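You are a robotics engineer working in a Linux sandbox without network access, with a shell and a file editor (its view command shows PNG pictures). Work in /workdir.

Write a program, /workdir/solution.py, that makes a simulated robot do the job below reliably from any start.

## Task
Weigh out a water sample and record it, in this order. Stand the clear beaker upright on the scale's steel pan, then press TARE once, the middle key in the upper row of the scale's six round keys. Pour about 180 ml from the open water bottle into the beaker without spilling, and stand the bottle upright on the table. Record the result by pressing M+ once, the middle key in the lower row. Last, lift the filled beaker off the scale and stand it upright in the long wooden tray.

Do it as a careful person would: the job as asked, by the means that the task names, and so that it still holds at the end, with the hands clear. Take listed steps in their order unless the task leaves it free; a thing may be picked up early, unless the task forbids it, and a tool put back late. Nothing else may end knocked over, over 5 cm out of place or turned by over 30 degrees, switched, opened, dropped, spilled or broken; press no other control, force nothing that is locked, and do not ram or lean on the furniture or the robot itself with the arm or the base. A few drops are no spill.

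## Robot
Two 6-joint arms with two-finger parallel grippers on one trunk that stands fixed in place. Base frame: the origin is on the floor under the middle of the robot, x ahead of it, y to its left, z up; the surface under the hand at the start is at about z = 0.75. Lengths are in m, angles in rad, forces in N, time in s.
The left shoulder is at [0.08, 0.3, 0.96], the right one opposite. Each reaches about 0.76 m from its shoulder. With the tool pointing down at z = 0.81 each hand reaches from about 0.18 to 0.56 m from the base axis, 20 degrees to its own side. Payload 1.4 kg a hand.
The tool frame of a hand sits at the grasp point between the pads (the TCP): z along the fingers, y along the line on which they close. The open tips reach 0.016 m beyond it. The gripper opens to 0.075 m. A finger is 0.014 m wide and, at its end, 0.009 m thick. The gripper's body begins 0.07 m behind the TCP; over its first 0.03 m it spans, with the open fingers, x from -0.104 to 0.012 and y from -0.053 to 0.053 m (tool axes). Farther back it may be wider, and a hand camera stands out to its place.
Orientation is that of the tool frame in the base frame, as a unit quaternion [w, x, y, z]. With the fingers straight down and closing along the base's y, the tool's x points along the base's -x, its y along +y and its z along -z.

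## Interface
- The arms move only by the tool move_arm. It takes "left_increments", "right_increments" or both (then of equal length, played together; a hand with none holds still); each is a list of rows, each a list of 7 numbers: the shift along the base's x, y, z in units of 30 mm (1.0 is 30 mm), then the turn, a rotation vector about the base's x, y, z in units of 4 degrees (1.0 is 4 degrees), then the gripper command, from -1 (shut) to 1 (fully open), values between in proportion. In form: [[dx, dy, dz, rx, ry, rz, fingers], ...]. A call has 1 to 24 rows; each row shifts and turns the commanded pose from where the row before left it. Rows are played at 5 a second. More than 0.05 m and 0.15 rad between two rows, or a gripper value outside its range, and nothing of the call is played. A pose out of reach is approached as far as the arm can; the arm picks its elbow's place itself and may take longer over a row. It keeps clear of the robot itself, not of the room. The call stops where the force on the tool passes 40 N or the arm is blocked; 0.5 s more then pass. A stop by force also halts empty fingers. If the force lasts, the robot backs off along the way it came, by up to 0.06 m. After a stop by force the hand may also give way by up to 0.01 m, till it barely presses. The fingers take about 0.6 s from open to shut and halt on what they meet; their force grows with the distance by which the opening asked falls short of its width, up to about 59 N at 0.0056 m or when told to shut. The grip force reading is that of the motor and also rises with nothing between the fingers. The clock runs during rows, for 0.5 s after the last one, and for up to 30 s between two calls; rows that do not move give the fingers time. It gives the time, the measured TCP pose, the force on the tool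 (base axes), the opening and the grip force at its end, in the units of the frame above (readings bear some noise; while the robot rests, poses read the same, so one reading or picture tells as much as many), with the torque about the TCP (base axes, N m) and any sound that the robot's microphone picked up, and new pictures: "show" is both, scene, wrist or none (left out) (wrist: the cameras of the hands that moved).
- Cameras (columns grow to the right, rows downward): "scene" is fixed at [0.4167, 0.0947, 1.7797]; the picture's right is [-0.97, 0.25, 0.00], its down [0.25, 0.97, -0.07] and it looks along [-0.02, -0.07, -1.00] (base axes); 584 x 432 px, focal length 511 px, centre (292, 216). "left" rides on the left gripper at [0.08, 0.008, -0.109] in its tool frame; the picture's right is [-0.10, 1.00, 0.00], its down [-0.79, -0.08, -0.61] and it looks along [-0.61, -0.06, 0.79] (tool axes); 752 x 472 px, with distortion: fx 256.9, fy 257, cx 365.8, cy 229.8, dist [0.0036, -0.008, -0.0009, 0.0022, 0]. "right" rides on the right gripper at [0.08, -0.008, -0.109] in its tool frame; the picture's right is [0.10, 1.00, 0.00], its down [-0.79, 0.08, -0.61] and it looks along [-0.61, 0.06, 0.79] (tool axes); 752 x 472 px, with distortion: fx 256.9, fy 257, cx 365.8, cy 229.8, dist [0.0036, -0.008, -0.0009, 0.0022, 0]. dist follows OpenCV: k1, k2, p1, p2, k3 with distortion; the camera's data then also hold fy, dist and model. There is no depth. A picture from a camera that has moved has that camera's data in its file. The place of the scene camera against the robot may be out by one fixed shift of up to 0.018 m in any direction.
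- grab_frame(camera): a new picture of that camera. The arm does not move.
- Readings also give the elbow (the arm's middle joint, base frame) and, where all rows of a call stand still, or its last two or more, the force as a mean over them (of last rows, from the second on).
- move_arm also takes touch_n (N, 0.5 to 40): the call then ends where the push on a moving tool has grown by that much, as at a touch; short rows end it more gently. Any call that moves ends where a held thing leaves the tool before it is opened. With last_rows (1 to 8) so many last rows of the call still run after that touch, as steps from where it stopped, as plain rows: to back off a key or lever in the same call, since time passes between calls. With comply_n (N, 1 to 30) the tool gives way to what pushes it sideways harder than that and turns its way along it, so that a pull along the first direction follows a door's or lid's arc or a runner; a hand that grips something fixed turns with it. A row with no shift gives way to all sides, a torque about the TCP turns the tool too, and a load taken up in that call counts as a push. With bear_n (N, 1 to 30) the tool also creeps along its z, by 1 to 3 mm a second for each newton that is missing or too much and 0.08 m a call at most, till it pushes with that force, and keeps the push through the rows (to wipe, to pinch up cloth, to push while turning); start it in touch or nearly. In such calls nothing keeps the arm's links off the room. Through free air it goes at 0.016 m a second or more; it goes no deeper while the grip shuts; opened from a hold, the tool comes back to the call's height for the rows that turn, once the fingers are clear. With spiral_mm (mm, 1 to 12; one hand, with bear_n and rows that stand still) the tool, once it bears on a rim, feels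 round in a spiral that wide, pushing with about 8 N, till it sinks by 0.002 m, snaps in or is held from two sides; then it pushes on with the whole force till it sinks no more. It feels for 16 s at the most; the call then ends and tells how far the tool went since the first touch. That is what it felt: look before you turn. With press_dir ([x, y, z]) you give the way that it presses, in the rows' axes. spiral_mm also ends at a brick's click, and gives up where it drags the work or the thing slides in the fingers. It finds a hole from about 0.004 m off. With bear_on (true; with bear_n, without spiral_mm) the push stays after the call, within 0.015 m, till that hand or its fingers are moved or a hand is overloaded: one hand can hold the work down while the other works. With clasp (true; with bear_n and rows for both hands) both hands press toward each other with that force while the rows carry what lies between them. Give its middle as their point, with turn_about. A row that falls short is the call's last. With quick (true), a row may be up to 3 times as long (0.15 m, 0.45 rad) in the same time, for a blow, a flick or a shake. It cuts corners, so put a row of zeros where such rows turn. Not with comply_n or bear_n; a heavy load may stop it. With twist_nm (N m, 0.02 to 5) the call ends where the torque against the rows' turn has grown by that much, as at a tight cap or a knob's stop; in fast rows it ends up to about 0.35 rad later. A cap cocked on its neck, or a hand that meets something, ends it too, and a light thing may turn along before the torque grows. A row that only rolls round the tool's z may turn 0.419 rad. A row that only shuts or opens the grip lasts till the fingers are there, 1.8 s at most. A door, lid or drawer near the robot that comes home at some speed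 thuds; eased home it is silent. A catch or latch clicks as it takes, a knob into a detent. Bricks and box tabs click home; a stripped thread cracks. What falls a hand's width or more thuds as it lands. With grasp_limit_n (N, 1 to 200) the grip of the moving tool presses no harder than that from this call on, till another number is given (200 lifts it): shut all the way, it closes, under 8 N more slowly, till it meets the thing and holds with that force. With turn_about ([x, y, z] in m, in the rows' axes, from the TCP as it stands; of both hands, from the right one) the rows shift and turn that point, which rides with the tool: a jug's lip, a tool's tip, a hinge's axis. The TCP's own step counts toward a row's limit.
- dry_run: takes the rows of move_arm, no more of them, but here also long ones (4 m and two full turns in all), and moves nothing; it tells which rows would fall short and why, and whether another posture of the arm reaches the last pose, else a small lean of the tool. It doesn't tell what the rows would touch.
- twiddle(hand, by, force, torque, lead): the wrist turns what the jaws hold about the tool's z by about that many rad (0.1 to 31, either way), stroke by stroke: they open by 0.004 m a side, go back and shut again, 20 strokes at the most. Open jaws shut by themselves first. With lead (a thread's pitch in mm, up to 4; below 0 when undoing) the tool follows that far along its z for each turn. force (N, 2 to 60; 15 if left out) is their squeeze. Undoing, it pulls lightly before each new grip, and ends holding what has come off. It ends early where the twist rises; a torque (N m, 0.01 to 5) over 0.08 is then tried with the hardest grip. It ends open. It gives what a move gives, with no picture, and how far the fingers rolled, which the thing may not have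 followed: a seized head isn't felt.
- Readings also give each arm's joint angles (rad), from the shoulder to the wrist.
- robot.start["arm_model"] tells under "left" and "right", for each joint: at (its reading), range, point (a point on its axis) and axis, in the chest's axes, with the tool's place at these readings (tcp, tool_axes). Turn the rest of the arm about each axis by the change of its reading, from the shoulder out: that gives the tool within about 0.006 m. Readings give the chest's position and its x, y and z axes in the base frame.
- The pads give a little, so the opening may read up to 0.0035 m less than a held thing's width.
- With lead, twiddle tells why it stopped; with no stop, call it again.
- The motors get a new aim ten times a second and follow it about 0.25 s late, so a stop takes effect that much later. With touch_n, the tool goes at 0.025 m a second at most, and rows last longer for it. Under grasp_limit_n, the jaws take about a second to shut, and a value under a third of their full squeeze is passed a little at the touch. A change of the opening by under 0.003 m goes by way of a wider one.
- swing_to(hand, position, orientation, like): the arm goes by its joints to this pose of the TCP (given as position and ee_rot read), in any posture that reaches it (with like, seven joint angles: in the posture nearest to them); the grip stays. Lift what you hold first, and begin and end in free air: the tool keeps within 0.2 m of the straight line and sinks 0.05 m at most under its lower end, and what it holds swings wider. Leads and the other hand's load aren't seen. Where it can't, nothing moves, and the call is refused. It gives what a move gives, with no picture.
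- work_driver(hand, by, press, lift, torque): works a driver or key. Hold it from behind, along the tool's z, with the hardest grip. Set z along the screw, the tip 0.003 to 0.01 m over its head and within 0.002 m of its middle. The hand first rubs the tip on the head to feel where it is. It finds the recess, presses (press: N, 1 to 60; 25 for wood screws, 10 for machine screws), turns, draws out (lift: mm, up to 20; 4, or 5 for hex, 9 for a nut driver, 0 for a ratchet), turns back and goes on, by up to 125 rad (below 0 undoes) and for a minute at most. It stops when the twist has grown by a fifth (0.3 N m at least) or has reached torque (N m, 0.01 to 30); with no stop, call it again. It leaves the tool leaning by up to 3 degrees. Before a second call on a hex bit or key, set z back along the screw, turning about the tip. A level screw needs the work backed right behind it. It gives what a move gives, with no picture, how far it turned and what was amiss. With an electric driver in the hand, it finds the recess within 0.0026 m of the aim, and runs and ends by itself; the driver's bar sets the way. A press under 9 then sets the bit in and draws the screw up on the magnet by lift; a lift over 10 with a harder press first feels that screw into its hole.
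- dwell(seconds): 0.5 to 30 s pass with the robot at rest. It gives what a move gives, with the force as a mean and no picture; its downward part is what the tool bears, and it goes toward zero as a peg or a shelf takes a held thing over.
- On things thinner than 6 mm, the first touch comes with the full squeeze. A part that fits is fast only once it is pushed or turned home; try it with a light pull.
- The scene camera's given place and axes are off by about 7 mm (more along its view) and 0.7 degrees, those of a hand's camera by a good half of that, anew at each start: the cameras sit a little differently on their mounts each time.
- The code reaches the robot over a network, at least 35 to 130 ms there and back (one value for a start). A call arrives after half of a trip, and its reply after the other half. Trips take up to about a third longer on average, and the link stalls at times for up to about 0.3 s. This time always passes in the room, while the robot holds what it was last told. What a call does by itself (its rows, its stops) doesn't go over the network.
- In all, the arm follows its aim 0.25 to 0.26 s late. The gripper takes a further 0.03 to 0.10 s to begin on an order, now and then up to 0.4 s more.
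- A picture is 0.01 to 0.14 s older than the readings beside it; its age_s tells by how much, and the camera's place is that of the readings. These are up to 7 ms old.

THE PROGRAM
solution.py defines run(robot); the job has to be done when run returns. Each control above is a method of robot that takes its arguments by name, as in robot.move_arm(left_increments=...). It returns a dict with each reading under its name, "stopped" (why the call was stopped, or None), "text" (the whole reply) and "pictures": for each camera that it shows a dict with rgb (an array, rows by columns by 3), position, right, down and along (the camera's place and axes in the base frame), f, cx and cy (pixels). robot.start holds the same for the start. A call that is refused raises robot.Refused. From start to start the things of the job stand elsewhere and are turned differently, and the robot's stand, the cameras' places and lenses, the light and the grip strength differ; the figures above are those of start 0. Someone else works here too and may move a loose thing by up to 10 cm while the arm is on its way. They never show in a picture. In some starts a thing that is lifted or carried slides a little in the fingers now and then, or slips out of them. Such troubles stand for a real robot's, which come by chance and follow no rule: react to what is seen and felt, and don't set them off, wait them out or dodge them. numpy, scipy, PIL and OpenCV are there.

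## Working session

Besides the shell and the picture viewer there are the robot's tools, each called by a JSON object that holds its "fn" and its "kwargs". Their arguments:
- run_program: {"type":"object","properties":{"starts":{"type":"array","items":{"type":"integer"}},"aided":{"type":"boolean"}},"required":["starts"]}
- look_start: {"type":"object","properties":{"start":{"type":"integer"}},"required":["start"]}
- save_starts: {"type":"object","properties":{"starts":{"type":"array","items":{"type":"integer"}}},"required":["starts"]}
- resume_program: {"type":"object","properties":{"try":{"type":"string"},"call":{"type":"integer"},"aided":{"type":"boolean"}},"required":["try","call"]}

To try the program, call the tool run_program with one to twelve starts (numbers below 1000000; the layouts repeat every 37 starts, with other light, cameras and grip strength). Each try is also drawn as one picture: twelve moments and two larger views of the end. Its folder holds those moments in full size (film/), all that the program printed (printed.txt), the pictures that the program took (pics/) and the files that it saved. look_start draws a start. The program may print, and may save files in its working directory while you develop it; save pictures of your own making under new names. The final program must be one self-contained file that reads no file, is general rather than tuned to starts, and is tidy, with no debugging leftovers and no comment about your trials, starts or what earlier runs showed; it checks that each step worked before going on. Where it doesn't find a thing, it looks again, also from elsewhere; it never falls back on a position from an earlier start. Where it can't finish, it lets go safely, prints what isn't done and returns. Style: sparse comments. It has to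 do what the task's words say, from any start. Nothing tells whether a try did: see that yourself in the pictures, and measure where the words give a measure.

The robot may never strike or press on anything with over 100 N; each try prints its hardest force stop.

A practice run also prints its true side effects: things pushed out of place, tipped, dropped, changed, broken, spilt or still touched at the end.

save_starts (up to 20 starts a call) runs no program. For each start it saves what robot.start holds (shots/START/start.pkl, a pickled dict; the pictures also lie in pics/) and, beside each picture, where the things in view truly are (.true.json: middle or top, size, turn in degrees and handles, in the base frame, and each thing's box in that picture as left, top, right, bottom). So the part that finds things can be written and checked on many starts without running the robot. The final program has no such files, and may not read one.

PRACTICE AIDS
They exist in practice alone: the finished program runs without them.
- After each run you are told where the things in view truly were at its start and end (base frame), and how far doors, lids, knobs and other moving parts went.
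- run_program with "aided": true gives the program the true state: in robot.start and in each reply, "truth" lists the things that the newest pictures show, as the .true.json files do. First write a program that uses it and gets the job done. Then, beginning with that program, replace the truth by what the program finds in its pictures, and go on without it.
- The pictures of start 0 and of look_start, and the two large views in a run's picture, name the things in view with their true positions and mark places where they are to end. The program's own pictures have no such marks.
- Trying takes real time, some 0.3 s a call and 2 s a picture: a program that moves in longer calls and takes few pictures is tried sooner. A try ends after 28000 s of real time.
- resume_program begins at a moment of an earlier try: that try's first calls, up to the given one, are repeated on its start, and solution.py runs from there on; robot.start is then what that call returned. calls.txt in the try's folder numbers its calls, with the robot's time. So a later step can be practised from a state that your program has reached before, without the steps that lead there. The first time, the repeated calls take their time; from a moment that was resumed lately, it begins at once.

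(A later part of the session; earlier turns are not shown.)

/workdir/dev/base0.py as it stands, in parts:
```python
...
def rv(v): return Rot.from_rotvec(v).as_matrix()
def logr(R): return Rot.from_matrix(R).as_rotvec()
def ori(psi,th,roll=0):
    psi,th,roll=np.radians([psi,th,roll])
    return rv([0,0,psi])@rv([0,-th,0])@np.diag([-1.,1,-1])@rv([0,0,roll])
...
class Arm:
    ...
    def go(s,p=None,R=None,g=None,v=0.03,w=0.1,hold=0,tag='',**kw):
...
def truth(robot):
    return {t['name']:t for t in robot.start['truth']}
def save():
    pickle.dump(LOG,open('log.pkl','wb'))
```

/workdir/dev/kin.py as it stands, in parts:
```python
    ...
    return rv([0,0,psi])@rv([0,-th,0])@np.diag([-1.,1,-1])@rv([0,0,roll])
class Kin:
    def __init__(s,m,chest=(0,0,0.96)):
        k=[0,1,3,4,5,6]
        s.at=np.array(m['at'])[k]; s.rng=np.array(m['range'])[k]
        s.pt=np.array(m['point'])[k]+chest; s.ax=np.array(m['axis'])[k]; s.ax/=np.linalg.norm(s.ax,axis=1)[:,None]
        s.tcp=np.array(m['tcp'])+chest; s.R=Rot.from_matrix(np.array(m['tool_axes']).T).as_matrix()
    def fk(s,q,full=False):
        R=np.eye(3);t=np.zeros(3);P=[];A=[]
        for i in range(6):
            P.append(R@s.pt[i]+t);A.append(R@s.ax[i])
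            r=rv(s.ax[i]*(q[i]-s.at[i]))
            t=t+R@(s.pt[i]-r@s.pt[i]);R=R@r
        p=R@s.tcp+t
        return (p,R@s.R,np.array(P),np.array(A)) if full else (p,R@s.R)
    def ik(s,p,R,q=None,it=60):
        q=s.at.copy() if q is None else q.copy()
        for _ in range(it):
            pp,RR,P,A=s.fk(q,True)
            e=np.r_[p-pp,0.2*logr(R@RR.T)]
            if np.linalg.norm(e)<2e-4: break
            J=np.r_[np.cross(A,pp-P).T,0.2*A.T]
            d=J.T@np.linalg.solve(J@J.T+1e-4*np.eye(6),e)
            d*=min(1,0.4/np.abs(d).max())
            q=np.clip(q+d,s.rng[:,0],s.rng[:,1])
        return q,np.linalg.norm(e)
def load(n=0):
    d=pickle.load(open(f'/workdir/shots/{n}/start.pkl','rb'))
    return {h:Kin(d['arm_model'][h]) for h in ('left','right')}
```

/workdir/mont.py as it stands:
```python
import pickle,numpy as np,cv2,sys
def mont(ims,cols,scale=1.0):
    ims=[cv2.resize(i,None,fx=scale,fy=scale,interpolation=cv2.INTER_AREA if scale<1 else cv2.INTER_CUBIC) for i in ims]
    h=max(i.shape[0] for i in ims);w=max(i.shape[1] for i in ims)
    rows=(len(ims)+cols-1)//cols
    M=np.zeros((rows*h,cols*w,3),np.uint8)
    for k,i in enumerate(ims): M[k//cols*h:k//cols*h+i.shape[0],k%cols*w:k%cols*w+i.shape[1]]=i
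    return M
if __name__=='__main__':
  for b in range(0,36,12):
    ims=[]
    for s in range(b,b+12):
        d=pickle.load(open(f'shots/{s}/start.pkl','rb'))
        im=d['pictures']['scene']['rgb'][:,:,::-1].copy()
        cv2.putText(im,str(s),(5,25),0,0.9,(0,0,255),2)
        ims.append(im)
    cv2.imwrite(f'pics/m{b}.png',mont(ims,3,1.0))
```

View /workdir/pics/a.png

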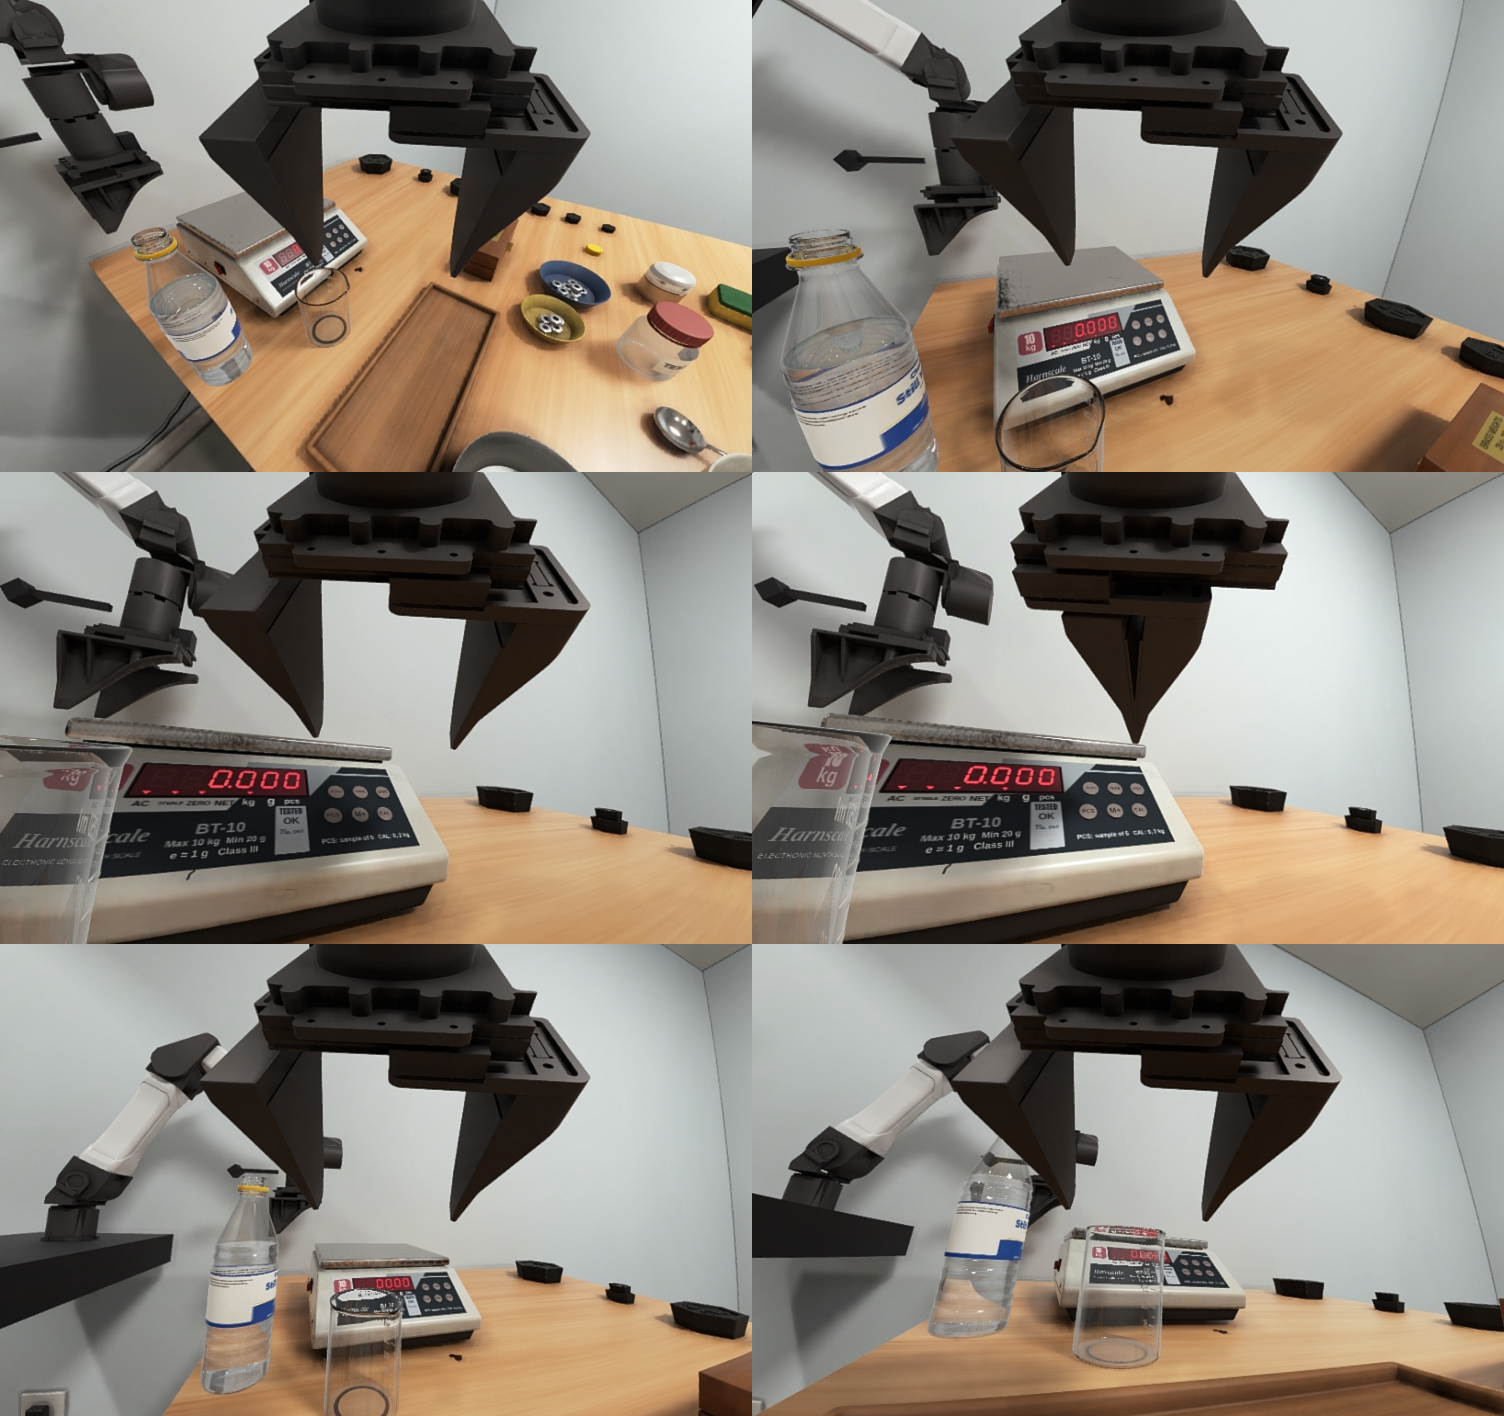

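View /workdir/pics/b.png

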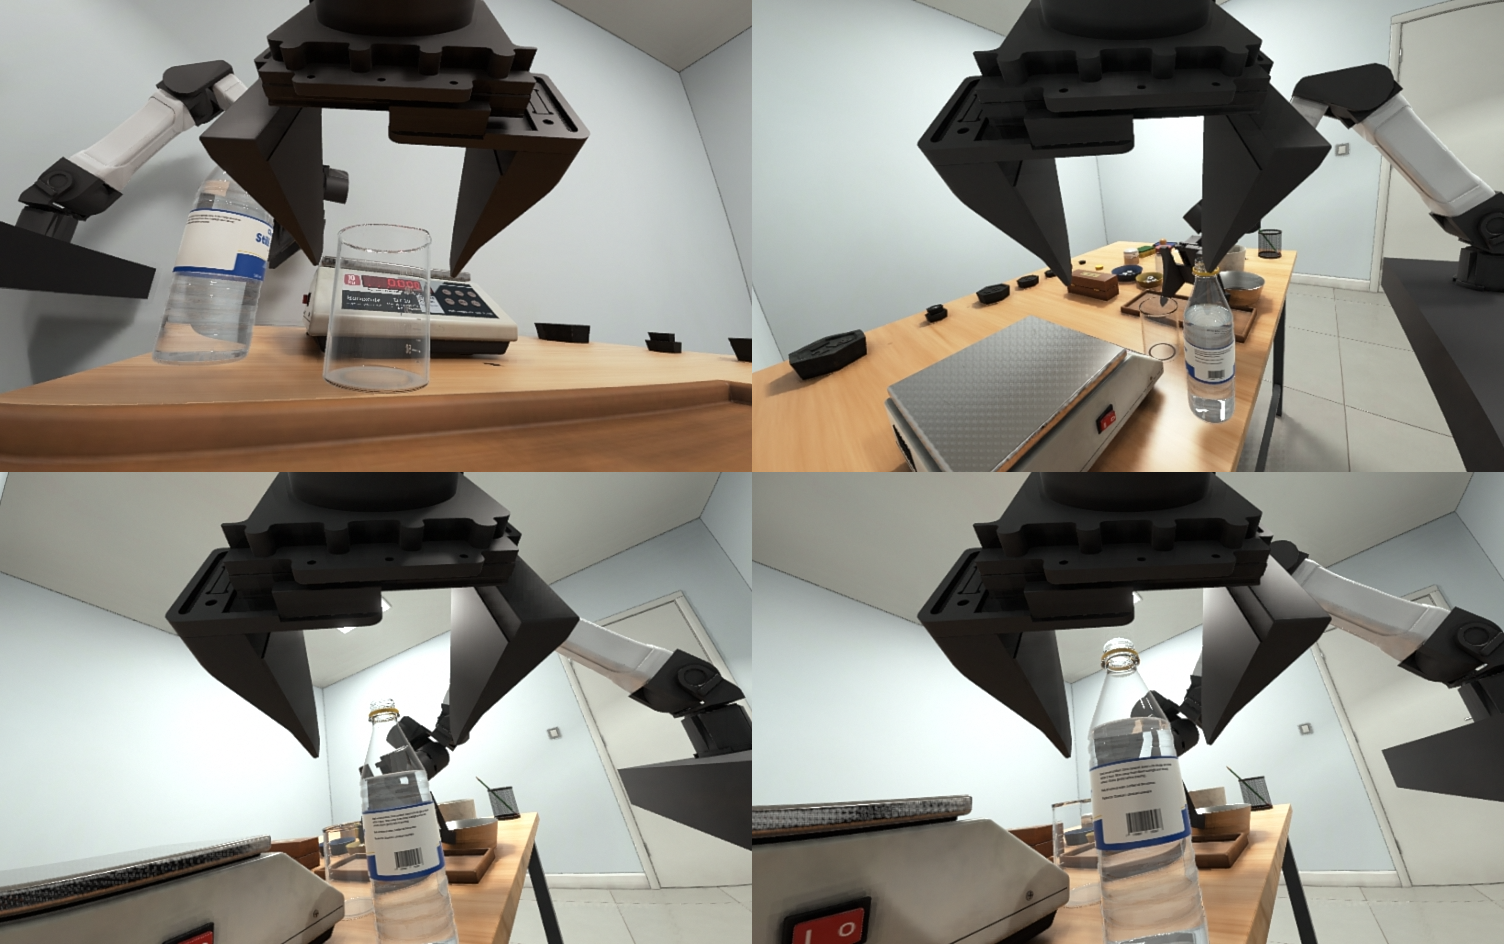

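```bash
cd /workdir/dev; cat > camlib.py <<'E'
import numpy as np, cv2, pickle
from kin import rv, logr
from scipy.spatial.transform import Rotation as Rot
class Cam:
    def __init__(s,p):
        s.rgb=p['rgb']; s.p=np.array(p['position'],float)
        s.R=Rot.from_matrix(np.array([p['right'],p['down'],p['along']]).T).as_matrix()
        s.K=np.array([[p['f'],0,p['cx']],[0,p.get('fy',p['f']),p['cy']],[0,0,1.]]); s.d=np.array(p.get('dist',np.zeros(5)),float)
    def proj(s,P,R=None,p=None):
        R=s.R if R is None else R; p=s.p if p is None else p
        c=(np.asarray(P)-p)@R; x=c[...,0]/c[...,2];y=c[...,1]/c[...,2];r=x*x+y*y
        k1,k2,p1,p2,k3=s.d
        g=1+r*(k1+r*(k2+r*k3))
        return np.stack([s.K[0,0]*(x*g+2*p1*x*y+p2*(r+2*x*x))+s.K[0,2],s.K[1,1]*(y*g+p1*(r+2*y*y)+2*p2*x*y)+s.K[1,2]],-1)
E
cat > t2.py <<'E'
from camlib import *
from scipy.optimize import least_squares
np.set_printoptions(precision=1,suppress=True,linewidth=200)
L=pickle.load(open('../runs/003_start0/log.pkl','rb'))
for i,l in enumerate(L):
    r=l['rep']
    if 'right' not in r.get('pictures',{}) or len(r['pictures'])>1: continue
    c=Cam(r['pictures']['right'])
    print(i,l['tag'],c.K.ravel()[[0,4,2,5]],c.d)
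    for t in r['truth']:
        if 'box' in t and ('key' in t['name'] or 'switch' in t['name'] or t['name']=='nut'):
            b=t['box']
            print('   ',t['name'],b,c.proj(t['centre']))
E
python3 t2.py | head -40; cd ..; python3 -c "
import cv2
a=cv2.imread('runs/003_start0/pics/009_right.png')[::-1,::-1]
cv2.imwrite('pics/a.png',cv2.resize(a[230:470,0:480],None,fx=3,fy=3,interpolation=cv2.INTER_CUBIC))"
```

```text
3 survey [256.9 257.  365.8 229.8] [ 0. -0. -0.  0.  0.]
4 survey [256.9 257.  365.8 229.8] [ 0. -0. -0.  0.  0.]
5 panel [256.9 257.  365.8 229.8] [ 0. -0. -0.  0.  0.]
6 panel [256.9 257.  365.8 229.8] [ 0. -0. -0.  0.  0.]
8 panelshut [256.9 257.  365.8 229.8] [ 0. -0. -0.  0.  0.]
10 beaker [256.9 257.  365.8 229.8] [ 0. -0. -0.  0.  0.]
11 beaker [256.9 257.  365.8 229.8] [ 0. -0. -0.  0.  0.]
17 grab [256.9 257.  365.8 229.8] [ 0. -0. -0.  0.  0.]
```

View /workdir/pics/a.png

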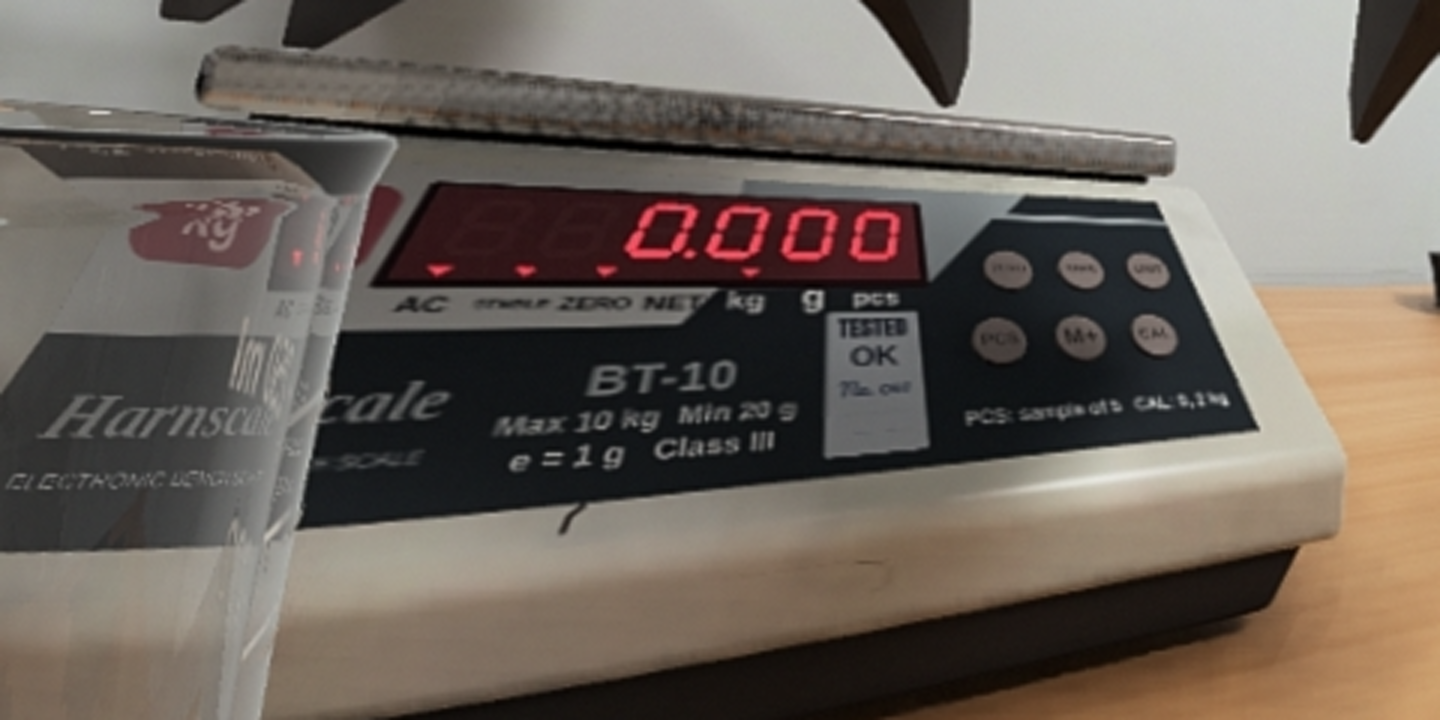

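```bash
cd /workdir/dev; python3 - <<'E'
src=open('kin.py').read()
k=src[src.index('class Kin'):src.index('def load')]
open('kinpart.py','w').write(k)
E
cat > e2.py <<'E'
def run(robot):
    L,R=Arm(robot,'left'),Arm(robot,'right')
    K=Kin(robot.start['arm_model']['right'])
    T=truth(robot); key=np.array(T['tare key']['centre']); c=key+[-0.06,-0.008,-0.006]
    rng=np.random.default_rng(int(robot.start['right_position'][0]*1e4))
    try:
        L.go([0.33,0.33,1.0],ori(0,10))
        R.go([0.40,-0.3,1.0],ori(0,20))
        R.go([0.48,-0.22,1.05],ori(30,30))
        n=0
        while n<22:
            p=np.array([rng.uniform(.5,.72),rng.uniform(-.16,.06),rng.uniform(.93,1.03)])
            Rm=ori(rng.uniform(25,100),rng.uniform(10,60),rng.uniform(-15,15))
            ok=True
            for a in (.33,.66,1):
                q,e=K.ik(R.p+(p-R.p)*a,rv(logr(Rm@R.R.T)*a)@R.R)
                if e>1e-3 or np.min(np.r_[q-K.rng[:,0],K.rng[:,1]-q])<0.1: ok=False;break
                pc=R.p+(p-R.p)*a+rv(logr(Rm@R.R.T)*a)@R.R@[0.08,-0.008,-0.109]
                if pc[2]<0.89 or np.linalg.norm(pc[:2]-T['water bottle']['centre'][:2])<0.11: ok=False;break
            if not ok: continue
            C=Rm@np.array([[0.1,1,0],[-.79,.08,-.61],[-.61,.06,.79]]).T
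            v=(np.array([c+[-.1,0,0],c+[.1,0,0]])-pc)@C
            uv=v[:,:2]/v[:,2:]*257+[366,230]
            if v[:,2].min()<0.05 or uv[:,0].min()<20 or uv[:,0].max()>730 or uv[:,1].min()<35 or uv[:,1].max()>185: continue
            R.go(p,Rm,hold=1,show='wrist',tag='cal');n+=1
    finally: save()
E
cat base0.py kinpart.py e2.py > ../solution.py
```

```text
(no output)
```

{"fn": "run_program", "kwargs": {"starts": [35,7,33], "aided": true}}

```text
start 35: the program ran to its end; ended at 54 s after 25 calls; force stops 0; side effects: none; picture: runs/004_start35/film.png
truly, at the start (base frame, m): lab beaker middle [0.747, -0.061, 0.797], turned -168.0 degrees; weighing surface top [0.588, 0.177, 0.857], turned 0.0 degrees; tare key middle [0.65, 0.047, 0.821], slid to -0.0 (shut 0.0, open 0.001); water bottle middle [0.386, -0.048, 0.856], turned 150.0 degrees; work table top [0.807, -0.2, 0.75], turned 0.0 degrees; memory plus key middle [0.645, 0.032, 0.809], slid to -0.0 (shut 0.0, open 0.001); weight tray top [0.54, -0.21, 0.756], turned 0.0 degrees; steel weighing bowl middle [0.45, -0.35, 0.774], turned 0.0 degrees; scale power switch middle [0.47, 0.141, 0.805], turned to 12.0 degrees (shut -12.0, open 12.0); wooden weight tray middle [0.54, -0.21, 0.758], turned 0.0 degrees; steel scale pan middle [0.588, 0.177, 0.851], turned 0.0 degrees; bench scale middle [0.588, 0.151, 0.802], turned 0.0 degrees; ballast tub middle [0.528, -0.512, 0.793], turned 28.0 degrees; nut middle [0.703, -0.337, 0.758], turned 13.0 degrees; nut middle [0.713, -0.351, 0.758], turned 31.0 degrees; soup spoon middle [0.625, -0.55, 0.759], turned 79.0 degrees
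truly, at the end (base frame, m): lab beaker middle [0.747, -0.061, 0.797], turned -168.0 degrees; weighing surface top [0.588, 0.177, 0.857], turned 0.0 degrees; tare key middle [0.65, 0.047, 0.821], slid to -0.0 (shut 0.0, open 0.001); water bottle middle [0.386, -0.048, 0.856], turned 150.0 degrees; work table top [0.807, -0.2, 0.75], turned 0.0 degrees; memory plus key middle [0.645, 0.032, 0.809], slid to -0.0 (shut 0.0, open 0.001); weight tray top [0.54, -0.21, 0.756], turned 0.0 degrees; wooden weight tray middle [0.54, -0.21, 0.758], turned 0.0 degrees; pieces key middle [0.627, 0.032, 0.809], slid to -0.0 (shut 0.0, open 0.001); zero key middle [0.632, 0.047, 0.821], slid to -0.0 (shut 0.0, open 0.001); cal key middle [0.663, 0.032, 0.809], slid to -0.0 (shut 0.0, open 0.001); unit key middle [0.668, 0.047, 0.821], slid to -0.0 (shut 0.0, open 0.001); scale power switch middle [0.47, 0.141, 0.805], turned to 12.0 degrees (shut -12.0, open 12.0); steel weighing bowl middle [0.45, -0.35, 0.774], turned 0.0 degrees; nut middle [0.703, -0.337, 0.758], turned 13.0 degrees; nut middle [0.722, -0.336, 0.758], turned 51.0 degrees
truly, parts that move: tare key slides from 0 (shut) to 1 (open) mm: -0 at the start, -0 to -0 on the way, -0 at the end; memory plus key slides from 0 (shut) to 1 (open) mm: -0 at the start, -0 to -0 on the way, -0 at the end; scale power switch turns from -12 (shut) to 12 (open) degrees: 12 at the start, 12 to 12 on the way, 12 at the end; pieces key slides from 0 (shut) to 1 (open) mm: -0 at the start, -0 to -0 on the way, -0 at the end; zero key slides from 0 (shut) to 1 (open) mm: -0 at the start, -0 to -0 on the way, -0 at the end; cal key slides from 0 (shut) to 1 (open) mm: -0 at the start, -0 to -0 on the way, -0 at the end; unit key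 slides from 0 (shut) to 1 (open) mm: -0 at the start, -0 to -0 on the way, -0 at the end; weight case lid turns from 0 (shut) to 105 (open) degrees: -0 at the start, -0 to -0 on the way, -0 at the end
 err mm [-1.6 -1.5  4.6] deg [ 0.5 -0.2 -0.3] F [-9.9, -3.8, -4.2] gap 0.075
cal right t 11.7 cmd [ 0.5706 -0.1406  0.9947] err mm [-0.5 -2.1  3.1] deg [-0.3 -0.2 -0.2] F [-9.1, -0.3, -2.9] gap 0.075
cal right t 13.8 cmd [ 0.5603 -0.0614  0.9367] err mm [-0.6 -2.9 -5.4] deg [0.  0.6 0.2] F [3.6, 0.2, -0.2] gap 0.075
cal right t 15.5 cmd [ 0.5352 -0.0894  0.9382] err mm [-1.9  2.1 -4.1] deg [0.1 1.  0. ] F [5.6, 1.7, -0.2] gap 0.075
cal right t 17.8 cmd [ 0.5231 -0.1217  0.9934] err mm [ 0.2 -0.1 -4.2] deg [-0.1  0.5  0.7] F [1.0, 0.6, -0.5] gap 0.075
cal right t 19.9 cmd [ 0.5143 -0.1255  0.9443] err mm [ 1.1 -2.5  3.7] deg [ 0.2 -0.3  0.3] F [1.7, -0.5, 2.0] gap 0.075
cal right t 22.7 cmd [ 0.5977 -0.0858  0.9548] err mm [-2.1 -3.3  4.7] deg [ 0.2 -0.5 -0.7] F [-9.2, -3.2, -2.2] gap 0.075
cal right t 25.1 cmd [ 0.5419 -0.1527  0.9641] err mm [-2.3  0.2 -2.4] deg [-0.2  0.3 -0.2] F [2.3, 1.2, 0.5] gap 0.075
cal right t 28.0 cmd [ 0.5248 -0.0574  0.9423] err mm [ 1.8 -0.9  3.7] deg [ 0.5 -0.2 -0.5] F [-7.3, -3.5, -1.1] gap 0.075
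cal right t 31.6 cmd [ 0.5391 -0.0904  0.9534] err mm [ 0.3  0.9 -7.2] deg [-0.3  0.5  0.1] F [11.2, 2.9, 2.2] gap 0.075
cal right t 33.4 cmd [ 0.5491 -0.0872  0.9599] err mm [-0.  -1.6 -6. ] deg [-0.1  0.9  0.2] F [6.1, 0.8, 0.5] gap 0.075
cal right t 34.6 cmd [ 0.5737 -0.046   0.9432] err mm [-3.3 -2.2  5.4] deg [ 0.5 -0.5  0.2] F [-6.5, -3.1, -2.0] gap 0.075
cal right t 36.9 cmd [ 0.5347 -0.1472  0.9451] err mm [-1.4 -0.2 -3.4] deg [-0.2  0.6  0.4] F [4.9, 1.9, -0.5] gap 0.075
cal right t 38.4 cmd [ 0.5042 -0.1213  1.0135] err mm [-1.2 -5.8  2.8] deg [ 0.1 -0.7 -0.3] F [-4.3, -1.9, -2.5] gap 0.075
cal right t 39.9 cmd [ 0.5068 -0.1428  0.9432] err mm [1.4 1.7 5.8] deg [-0.1 -0.6 -0.1] F [-0.2, 0.6, 3.0] gap 0.075
cal right t 42.1 cmd [ 0.5631 -0.1106  0.95  ] err mm [ 0.4 -4.7  4.1] deg [-0.1 -0.2 -0.5] F [-8.8, -1.1, -1.9] gap 0.075
cal right t 43.8 cmd [ 0.5874 -0.1561  0.9973] err mm [  0.3  -0.1 -13.2] deg [-0.2  1.7  0.1] F [0.8, 1.0, -2.0] gap 0.075
cal right t 45.4 cmd [ 0.5263 -0.1427  0.9837] err mm [ 1.5 -1.  -4.7] deg [0.4 0.7 0.4] F [10.9, 0.9, 2.3] gap 0.075
cal right t 47.6 cmd [ 0.5662 -0.1124  1.0004] err mm [-3.  -2.3 -0. ] deg [0.  0.3 0.1] F [-4.2, -2.3, -1.7] gap 0.075
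cal right t 50.7 cmd [ 0.5534 -0.1461  0.9302] err mm [-1.3 -1.1  4.1] deg [-0.2 -0.2  0.1] F [-2.1, -0.3, 0.0] gap 0.075
cal right t 53.7 cmd [ 0.569  -0.1342  0.9556] err mm [ 0.1 -2.2  3.1] deg [ 0.4 -0.4  0.2] F [-5.1, -1.0, -1.4] gap 0.075

start 7: the program ran to its end; ended at 53 s after 25 calls; force stops 0; side effects: none; picture: runs/004_start7/film.png
truly, at the start (base frame, m): lab beaker middle [0.687, -0.165, 0.797], turned -97.0 degrees; weighing surface top [0.588, 0.177, 0.857], turned 0.0 degrees; tare key middle [0.65, 0.047, 0.821], slid to -0.0 (shut 0.0, open 0.001); water bottle middle [0.476, -0.07, 0.856], turned -25.0 degrees; work table top [0.807, -0.2, 0.75], turned 0.0 degrees; memory plus key middle [0.645, 0.032, 0.809], slid to -0.0 (shut 0.0, open 0.001); weight tray top [0.468, -0.202, 0.756], turned 177.0 degrees; steel weighing bowl middle [0.45, -0.35, 0.774], turned 0.0 degrees; wooden weight tray middle [0.468, -0.202, 0.758], turned 177.0 degrees; scale power switch middle [0.47, 0.141, 0.805], turned to 12.0 degrees (shut -12.0, open 12.0); steel scale pan middle [0.588, 0.177, 0.851], turned 0.0 degrees; bench scale middle [0.588, 0.151, 0.802], turned 0.0 degrees; ballast tub middle [0.528, -0.512, 0.793], turned 28.0 degrees; zero key middle [0.632, 0.047, 0.821], slid to -0.0 (shut 0.0, open 0.001); yellow sample dish middle [0.72, -0.34, 0.763], turned 0.0 degrees; nut middle [0.722, -0.346, 0.766], turned 17.0 degrees
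truly, at the end (base frame, m): lab beaker middle [0.687, -0.165, 0.797], turned -97.0 degrees; weighing surface top [0.588, 0.177, 0.857], turned 0.0 degrees; tare key middle [0.65, 0.047, 0.821], slid to -0.0 (shut 0.0, open 0.001); water bottle middle [0.476, -0.07, 0.856], turned -26.0 degrees; work table top [0.807, -0.2, 0.75], turned 0.0 degrees; memory plus key middle [0.645, 0.032, 0.809], slid to -0.0 (shut 0.0, open 0.001); weight tray top [0.468, -0.202, 0.756], turned 177.0 degrees; wooden weight tray middle [0.468, -0.202, 0.758], turned 177.0 degrees; pieces key middle [0.627, 0.032, 0.809], slid to -0.0 (shut 0.0, open 0.001); zero key middle [0.632, 0.047, 0.821], slid to -0.0 (shut 0.0, open 0.001); cal key middle [0.663, 0.032, 0.809], slid to -0.0 (shut 0.0, open 0.001); unit key middle [0.668, 0.047, 0.821], slid to -0.0 (shut 0.0, open 0.001); steel weighing bowl middle [0.45, -0.35, 0.774], turned 0.0 degrees; scale power switch middle [0.47, 0.141, 0.805], turned to 12.0 degrees (shut -12.0, open 12.0); yellow sample dish middle [0.72, -0.34, 0.763], turned 0.0 degrees; nut middle [0.722, -0.346, 0.766], turned 17.0 degrees
truly, parts that move: tare key slides from 0 (shut) to 1 (open) mm: -0 at the start, -0 to -0 on the way, -0 at the end; memory plus key slides from 0 (shut) to 1 (open) mm: -0 at the start, -0 to -0 on the way, -0 at the end; scale power switch turns from -12 (shut) to 12 (open) degrees: 12 at the start, 12 to 12 on the way, 12 at the end; zero key slides from 0 (shut) to 1 (open) mm: -0 at the start, -0 to -0 on the way, -0 at the end; pieces key slides from 0 (shut) to 1 (open) mm: -0 at the start, -0 to -0 on the way, -0 at the end; cal key slides from 0 (shut) to 1 (open) mm: -0 at the start, -0 to -0 on the way, -0 at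 the end; unit key slides from 0 (shut) to 1 (open) mm: -0 at the start, -0 to -0 on the way, -0 at the end; weight case lid turns from 0 (shut) to 105 (open) degrees: -0 at the start, -0 to -0 on the way, -0 at the end
3  5.3] deg [ 0.5 -0.2 -0.2] F [-5.3, -1.9, -1.8] gap 0.0749
cal right t 11.8 cmd [ 0.5706 -0.1406  0.9947] err mm [-1.9 -1.7  5.2] deg [-0.3  0.1 -0. ] F [-6.3, -0.2, -2.1] gap 0.0749
cal right t 13.9 cmd [ 0.5603 -0.0614  0.9367] err mm [ 0.7 -1.9 -8.1] deg [0.3 1.  0. ] F [7.5, 1.3, 0.0] gap 0.0749
cal right t 15.6 cmd [ 0.5352 -0.0894  0.9382] err mm [ 2.   0.6 -3.7] deg [ 0.2  0.1 -0. ] F [4.2, 1.7, 1.1] gap 0.0749
cal right t 17.7 cmd [ 0.5231 -0.1217  0.9934] err mm [ 0.7  1.1 -2.9] deg [0.2 0.2 0.7] F [5.3, 1.5, 1.5] gap 0.0749
cal right t 19.9 cmd [ 0.5143 -0.1255  0.9443] err mm [ 0.4 -2.6  4.2] deg [ 0.4 -0.6  0.4] F [-0.2, -0.7, 0.6] gap 0.0749
cal right t 22.1 cmd [ 0.5977 -0.0858  0.9548] err mm [-1.1 -4.1  5.4] deg [ 0.1 -0.8 -0.9] F [-6.4, -2.1, -0.9] gap 0.0749
cal right t 24.3 cmd [ 0.5419 -0.1527  0.9641] err mm [-2.3 -1.2 -6.6] deg [-0.4  0.8 -0.3] F [5.8, 1.3, 1.8] gap 0.0749
cal right t 27.1 cmd [ 0.5248 -0.0574  0.9423] err mm [ 0.8 -1.3 13. ] deg [ 1.4 -1.4 -0.7] F [-5.7, -3.1, 0.6] gap 0.0749
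cal right t 30.1 cmd [ 0.5391 -0.0904  0.9534] err mm [ 2.  -2.7 -6.9] deg [-0.9  0.1 -0. ] F [9.6, 1.6, 0.8] gap 0.0749
cal right t 31.7 cmd [ 0.5491 -0.0872  0.9599] err mm [-0.4 -2.4 -5.9] deg [-0.   0.7  0.4] F [3.9, 0.2, 0.2] gap 0.0749
cal right t 33.8 cmd [ 0.5347 -0.1472  0.9451] err mm [-0.7  1.2 -4.5] deg [-0.2  1.   0.7] F [5.5, 1.4, -0.9] gap 0.0749
cal right t 35.3 cmd [ 0.5042 -0.1213  1.0135] err mm [-0.6 -5.3  5.2] deg [-0.  -0.9 -0.2] F [-4.4, -1.5, -1.7] gap 0.0749
cal right t 36.8 cmd [ 0.5068 -0.1428  0.9432] err mm [-0.8 -2.4  4.4] deg [-0.2 -0.5 -0.1] F [-3.5, 0.9, 0.4] gap 0.0749
cal right t 38.9 cmd [ 0.5631 -0.1106  0.95  ] err mm [ 0.5 -4.6  3.1] deg [-0.2 -0.2 -0.7] F [-10.9, -2.4, -3.3] gap 0.0749
cal right t 40.5 cmd [ 0.5874 -0.1561  0.9973] err mm [-0.5 -1.7 -7.2] deg [-0.1  1.1 -0.1] F [-1.4, 0.3, -2.9] gap 0.0749
cal right t 42.0 cmd [ 0.5263 -0.1427  0.9837] err mm [ 2.  -2.3 -5.6] deg [0.  0.3 0.3] F [6.4, -0.1, 2.0] gap 0.0749
cal right t 44.1 cmd [ 0.5662 -0.1124  1.0004] err mm [-0.4 -2.5 -1. ] deg [0.2 0.2 0.3] F [5.6, 0.6, 3.0] gap 0.0749
cal right t 47.1 cmd [ 0.5534 -0.1461  0.9302] err mm [-0.6  0.2  3.3] deg [-0.4 -0.3  0.1] F [-10.9, 1.1, -2.2] gap 0.0749
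cal right t 50.1 cmd [ 0.569  -0.1342  0.9556] err mm [ 0.2 -2.6  2.4] deg [ 0.1 -0.3  0.1] F [-4.2, -1.6, -1.0] gap 0.0749
cal right t 52.8 cmd [ 0.5654 -0.139   0.9305] err mm [ 0.8 -0.3  5.2] deg [ 0.1 -0.7 -0.4] F [-6.4, -0.2, -1.4] gap 0.0749

start 33: the program ran to its end; ended at 54 s after 25 calls; force stops 0; side effects: none; picture: runs/004_start33/film.png
truly, at the start (base frame, m): lab beaker middle [0.722, -0.052, 0.797], turned 17.0 degrees; weighing surface top [0.588, 0.177, 0.857], turned 0.0 degrees; tare key middle [0.65, 0.047, 0.821], slid to -0.0 (shut 0.0, open 0.001); water bottle middle [0.379, -0.084, 0.856], turned -168.0 degrees; work table top [0.807, -0.2, 0.75], turned 0.0 degrees; memory plus key middle [0.645, 0.032, 0.809], slid to -0.0 (shut 0.0, open 0.001); weight tray top [0.599, -0.175, 0.756], turned -90.0 degrees; steel weighing bowl middle [0.45, -0.35, 0.774], turned 0.0 degrees; scale power switch middle [0.47, 0.141, 0.805], turned to 12.0 degrees (shut -12.0, open 12.0); steel scale pan middle [0.588, 0.177, 0.851], turned 0.0 degrees; bench scale middle [0.588, 0.151, 0.802], turned 0.0 degrees; wooden weight tray middle [0.599, -0.175, 0.758], turned -90.0 degrees; ballast tub middle [0.528, -0.512, 0.793], turned 28.0 degrees; nut middle [0.703, -0.337, 0.758], turned 13.0 degrees; nut middle [0.713, -0.351, 0.758], turned 31.0 degrees; soup spoon middle [0.625, -0.55, 0.759], turned 79.0 degrees
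truly, at the end (base frame, m): lab beaker middle [0.722, -0.052, 0.797], turned 17.0 degrees; weighing surface top [0.588, 0.177, 0.857], turned 0.0 degrees; tare key middle [0.65, 0.047, 0.821], slid to -0.0 (shut 0.0, open 0.001); water bottle middle [0.379, -0.084, 0.856], turned -168.0 degrees; work table top [0.807, -0.2, 0.75], turned 0.0 degrees; memory plus key middle [0.645, 0.032, 0.809], slid to -0.0 (shut 0.0, open 0.001); weight tray top [0.599, -0.175, 0.756], turned -90.0 degrees; pieces key middle [0.627, 0.032, 0.809], slid to -0.0 (shut 0.0, open 0.001); cal key middle [0.663, 0.032, 0.809], slid to -0.0 (shut 0.0, open 0.001); zero key middle [0.632, 0.047, 0.821], slid to -0.0 (shut 0.0, open 0.001); unit key middle [0.668, 0.047, 0.821], slid to -0.0 (shut 0.0, open 0.001); wooden weight tray middle [0.599, -0.175, 0.758], turned -90.0 degrees; weight case lid middle [0.85, -0.21, 0.8], turned to -0.0 degrees (shut 0.0, open 105.0); wooden weight case middle [0.85, -0.21, 0.765], turned 0.0 degrees; bench scale middle [0.588, 0.151, 0.802], turned 0.0 degrees; steel scale pan middle [0.588, 0.177, 0.851], turned 0.0 degrees
truly, parts that move: tare key slides from 0 (shut) to 1 (open) mm: -0 at the start, -0 to -0 on the way, -0 at the end; memory plus key slides from 0 (shut) to 1 (open) mm: -0 at the start, -0 to -0 on the way, -0 at the end; scale power switch turns from -12 (shut) to 12 (open) degrees: 12 at the start, 12 to 12 on the way, 12 at the end; pieces key slides from 0 (shut) to 1 (open) mm: -0 at the start, -0 to -0 on the way, -0 at the end; zero key slides from 0 (shut) to 1 (open) mm: -0 at the start, -0 to -0 on the way, -0 at the end; cal key slides from 0 (shut) to 1 (open) mm: -0 at the start, -0 to -0 on the way, -0 at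 the end; unit key slides from 0 (shut) to 1 (open) mm: -0 at the start, -0 to -0 on the way, -0 at the end; weight case lid turns from 0 (shut) to 105 (open) degrees: -0 at the start, -0 to -0 on the way, -0 at the end
] err mm [ 0.8 -0.9  3.8] deg [ 0.6 -0.4 -0.2] F [-6.9, -0.2, -1.4] gap 0.075
cal right t 11.3 cmd [ 0.5224 -0.1441  1.0225] err mm [ 1.8 -0.2 -5.9] deg [-0.   0.6  0.3] F [5.1, 0.9, 1.7] gap 0.075
cal right t 13.6 cmd [ 0.541  -0.1475  0.9989] err mm [-0.7  1.   2.2] deg [ 0.2 -0.6 -0.1] F [-5.8, -0.9, -3.8] gap 0.075
cal right t 15.8 cmd [ 0.5185 -0.1196  0.9958] err mm [ 0.3  1.5 -6. ] deg [-0.6  0.3  0.1] F [4.8, 0.5, 0.7] gap 0.075
cal right t 17.2 cmd [ 0.5896 -0.1015  0.9744] err mm [-5.  -3.   1.1] deg [ 0.3  0.6 -0.2] F [-6.6, -1.7, -1.7] gap 0.075
cal right t 19.6 cmd [ 0.5981 -0.1073  1.0104] err mm [-2.6  1.1  2.5] deg [-0.3 -0.6 -0. ] F [-14.1, -1.5, -5.4] gap 0.075
cal right t 21.2 cmd [ 0.5921 -0.1185  0.9388] err mm [ 2.9  3.1 -0.7] deg [ 0.1 -0.3  0.5] F [4.9, -0.3, 0.8] gap 0.075
cal right t 22.8 cmd [ 0.5124 -0.1182  0.9431] err mm [ 1.1 -2.3 -5.9] deg [-0.5  0.9 -0.6] F [1.6, -0.3, -0.8] gap 0.075
cal right t 25.0 cmd [ 0.5616 -0.0411  0.9691] err mm [0.  0.3 1.6] deg [-0.  -0.3  0.2] F [-12.3, -7.2, -5.5] gap 0.075
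cal right t 27.2 cmd [ 0.5108 -0.0456  0.9847] err mm [ 0.8  2.2 -6.8] deg [-0.3  0.4 -0.2] F [2.5, 1.4, -1.6] gap 0.075
cal right t 30.3 cmd [ 0.5335 -0.1176  1.0173] err mm [-1.1  2.3  6.2] deg [ 0.3 -1.   0.6] F [-0.3, -0.8, 2.2] gap 0.075
cal right t 32.9 cmd [ 0.5558 -0.1099  0.9304] err mm [ 0.2  1.4 -6.5] deg [-0.3  1.  -0.3] F [0.5, 0.4, -0.8] gap 0.075
cal right t 34.5 cmd [ 0.6311 -0.0961  0.9604] err mm [0.2 0.9 3. ] deg [ 0. -1. -0.] F [-6.9, -0.5, -2.1] gap 0.075
cal right t 37.1 cmd [ 0.5149 -0.1042  0.9478] err mm [0.3 0.5 0.1] deg [ 0.6 -0.2 -0. ] F [-0.4, -1.1, 0.0] gap 0.075
cal right t 40.1 cmd [ 0.5002 -0.1134  0.9827] err mm [ 0.4  0.5 -6.1] deg [-0.   0.7  0.3] F [6.7, 1.1, 2.4] gap 0.075
cal right t 42.0 cmd [ 0.5072 -0.1348  1.0106] err mm [ 0.5  2.4 -5. ] deg [-0.6  0.4  0.2] F [3.9, 0.1, 0.9] gap 0.075
cal right t 44.6 cmd [ 0.5237 -0.0833  0.95  ] err mm [-0.   0.2  3.2] deg [ 0.5 -0.3 -0.3] F [-7.4, -2.6, -3.0] gap 0.075
cal right t 47.6 cmd [ 0.5334 -0.1193  0.9547] err mm [-0.1  1.6 -5.7] deg [-0.4  0.8  0.6] F [4.5, 1.2, -0.3] gap 0.075
cal right t 50.8 cmd [ 0.529  -0.1061  0.9304] err mm [-0.6  0.5  2.5] deg [-0.3 -0.6  0.1] F [-4.1, 0.5, -0.4] gap 0.075
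cal right t 52.6 cmd [ 0.5568 -0.0875  0.9861] err mm [ 2.5 -2.6  3.9] deg [ 0.5 -1.2  0.3] F [-11.9, -2.0, -3.9] gap 0.075
cal right t 54.5 cmd [ 0.6401 -0.105   0.9468] err mm [ 1.3  2.9 -5.2] deg [0.1 0.4 0.4] F [11.8, 2.1, 1.9] gap 0.075
```

```bash
cd /workdir/dev; cat > t3.py <<'E'
from camlib import *
import sys; sys.path.insert(0,'..')
from mont import mont
a=np.radians(39);V=np.array([0,np.cos(a),np.sin(a)]);U=np.array([1.,0,0]);N=np.cross(U,V)
O=np.array([.65,.047,.821])
def rect(c,R,p,u0=-.2,u1=.07,v0=-.07,v1=.05,res=.001):
    u,v=np.meshgrid(np.arange(u0,u1,res),np.arange(v1,v0,-res))
    P=O+u[...,None]*U+v[...,None]*V
    m=c.proj(P,R,p).astype(np.float32)
    return cv2.remap(c.rgb,m[...,0],m[...,1],cv2.INTER_CUBIC)
def cams():
    out=[]
    for s in (35,7,33):
        for l in pickle.load(open(f'../runs/004_start{s}/log.pkl','rb')):
            if l['tag']=='cal':
                c=Cam(l['rep']['pictures']['right']);c.l=l;c.s=s;out.append(c)
    return out
if __name__=='__main__':
    C=cams()
    cv2.imwrite('../pics/a.png',mont([rect(c,c.R,c.p)[:,:,::-1] for c in C[::2]],5))
E
python3 t3.py
```

```text
(no output)
```

View /workdir/pics/a.png

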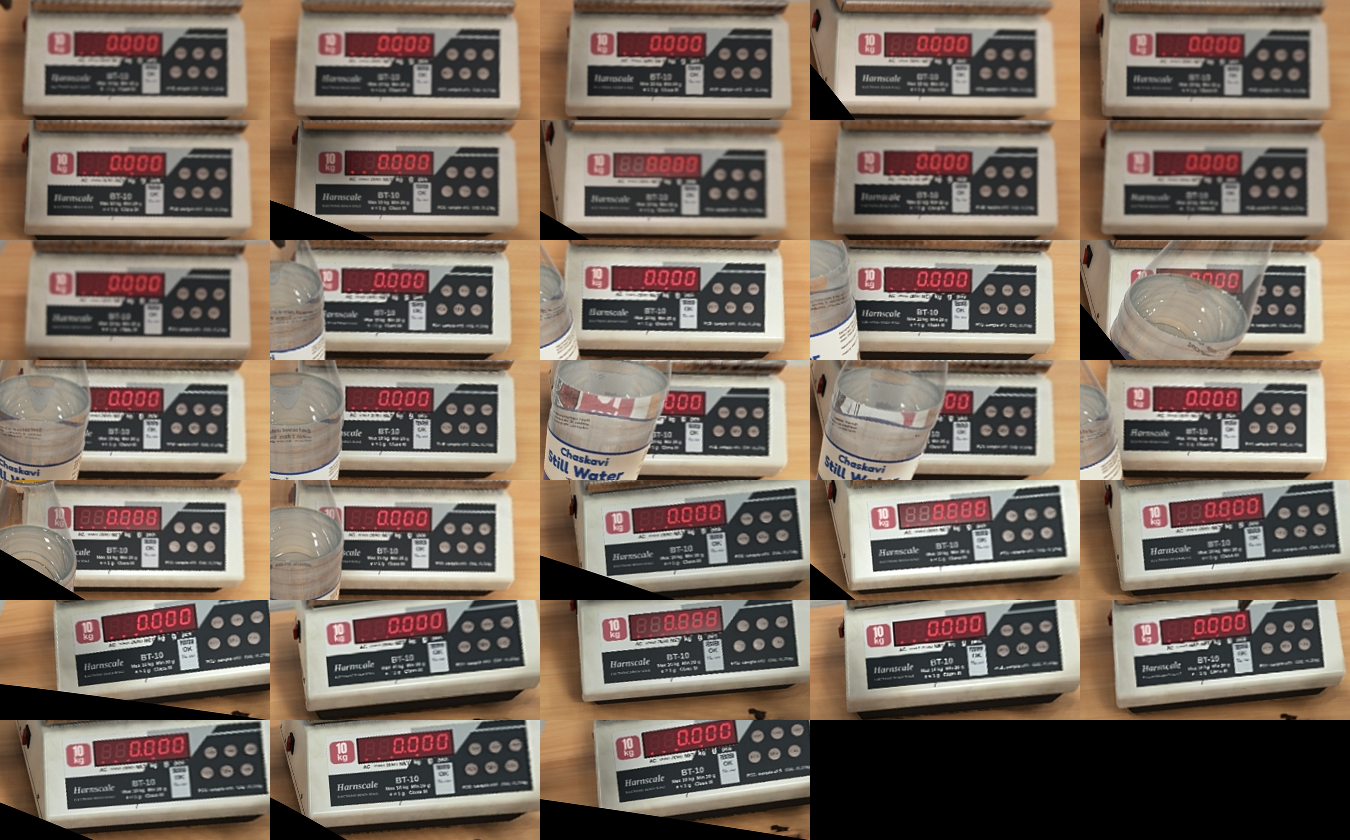

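```bash
cd /workdir/dev; cat > t4.py <<'E'
from t3 import *
from scipy.optimize import least_squares
from scipy.sparse import lil_matrix
np.set_printoptions(precision=2,suppress=True,linewidth=200)
C=[c for c in cams() if c.s!=7]
res=.0005;u0,u1,v0,v1=-.21,.09,-.08,.06
def g(c,R,p): return rect(c,R,p,u0,u1,v0,v1,res)[:,:,1].astype(np.float32)
ref=g(C[10],C[10].R,C[10].p)
x0,x1,y0,y1=78,500,74,222
T=ref[y0:y1,x0:x1]
cv2.imwrite('../pics/b.png',T)
pts=np.array([[x,y] for x in np.linspace(0,x1-x0,5) for y in np.linspace(0,y1-y0,3)])
def px2P(q): return O+(u0+q[:,:1]*res)*U+(v1-q[:,1:]*res)*V
obs=[];good=[]
for c in C:
    I=g(c,c.R,c.p)
    best=None
    for ang in (-6,-3,0,3,6):
        M=cv2.getRotationMatrix2D((300,140),ang,1)
        r=cv2.matchTemplate(cv2.warpAffine(I,M,I.shape[::-1]),T,cv2.TM_CCOEFF_NORMED);_,m,_,loc=cv2.minMaxLoc(r)
        if best is None or m>best[0]: best=(m,np.linalg.inv(np.r_[M,[[0,0,1]]])@np.array([[1,0,loc[0]],[0,1,loc[1]],[0,0,1]]))
    H=best[1].astype(np.float32)
    try:
        for k in (15,5): cc,H=cv2.findTransformECC(T,I,H,cv2.MOTION_HOMOGRAPHY,(3,100,1e-6),None,k)
    except Exception as e: print('fail');continue
    if cc<0.93: print('low',cc);continue
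    q=cv2.perspectiveTransform(pts[None],H.astype(float))[0]
    obs.append(c.proj(px2P(q)));good.append(c)
n=len(good);print(n)
P0=np.c_[u0+(pts[:,0]+x0)*res,v1-(pts[:,1]+y0)*res]
def un(x):
    h=x[:8];H=np.eye(3)+np.r_[h,0].reshape(3,3)
    q=np.c_[P0,np.ones(len(P0))]@H.T;return q[:,:2]/q[:,2:],H
def f(x):
    q,H=un(x);P=O+q[:,:1]*U+q[:,1:]*V;r=[]
    for i,c in enumerate(good):
        e=x[8+6*i:14+6*i];r.append((c.proj(P,rv(e[:3])@c.R,c.p+e[3:])-obs[i]).ravel())
    r.append(1e4*np.array([x[2],x[5],x[3],x[0]]))
    return np.concatenate(r)
s=least_squares(f,np.zeros(8+6*n),x_scale=0.01,loss='soft_l1',f_scale=.3)
print('rms',np.sqrt(np.mean(s.fun**2)),un(s.x)[1])
ims=[]
for i,c in enumerate(good):
    e=s.x[8+6*i:14+6*i];c.R1=rv(e[:3])@c.R;c.p1=c.p+e[3:]
    if c.s==33: ims.append(rect(c,c.R1,c.p1,-.19,.06,-.06,.04,.0002))
M=np.median(ims,0).astype(np.uint8)[:,:,::-1].copy()
cv2.imwrite('../pics/panel.png',M)
for k in range(0,M.shape[1],50): cv2.line(M,(k,0),(k,8),(0,0,255));cv2.putText(M,str(k),(k,20),0,.35,(255,0,0))
for k in range(0,M.shape[0],50): cv2.line(M,(0,k),(8,k),(0,0,255));cv2.putText(M,str(k),(10,k),0,.35,(255,0,0))
cv2.imwrite('../pics/a.png',M)
E
python3 t4.py
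```

```text
low 0.8893473310310711
low 0.8836695913319231
42
rms 0.16880407315678536 [[ 1.    0.01  0.  ]
 [-0.    1.01 -0.  ]
 [-0.01 -0.13  1.  ]][ WARN:0@0.889] global loadsave.cpp:1063 imwrite_ Unsupported depth image for selected encoder is fallbacked to CV_8U.
```

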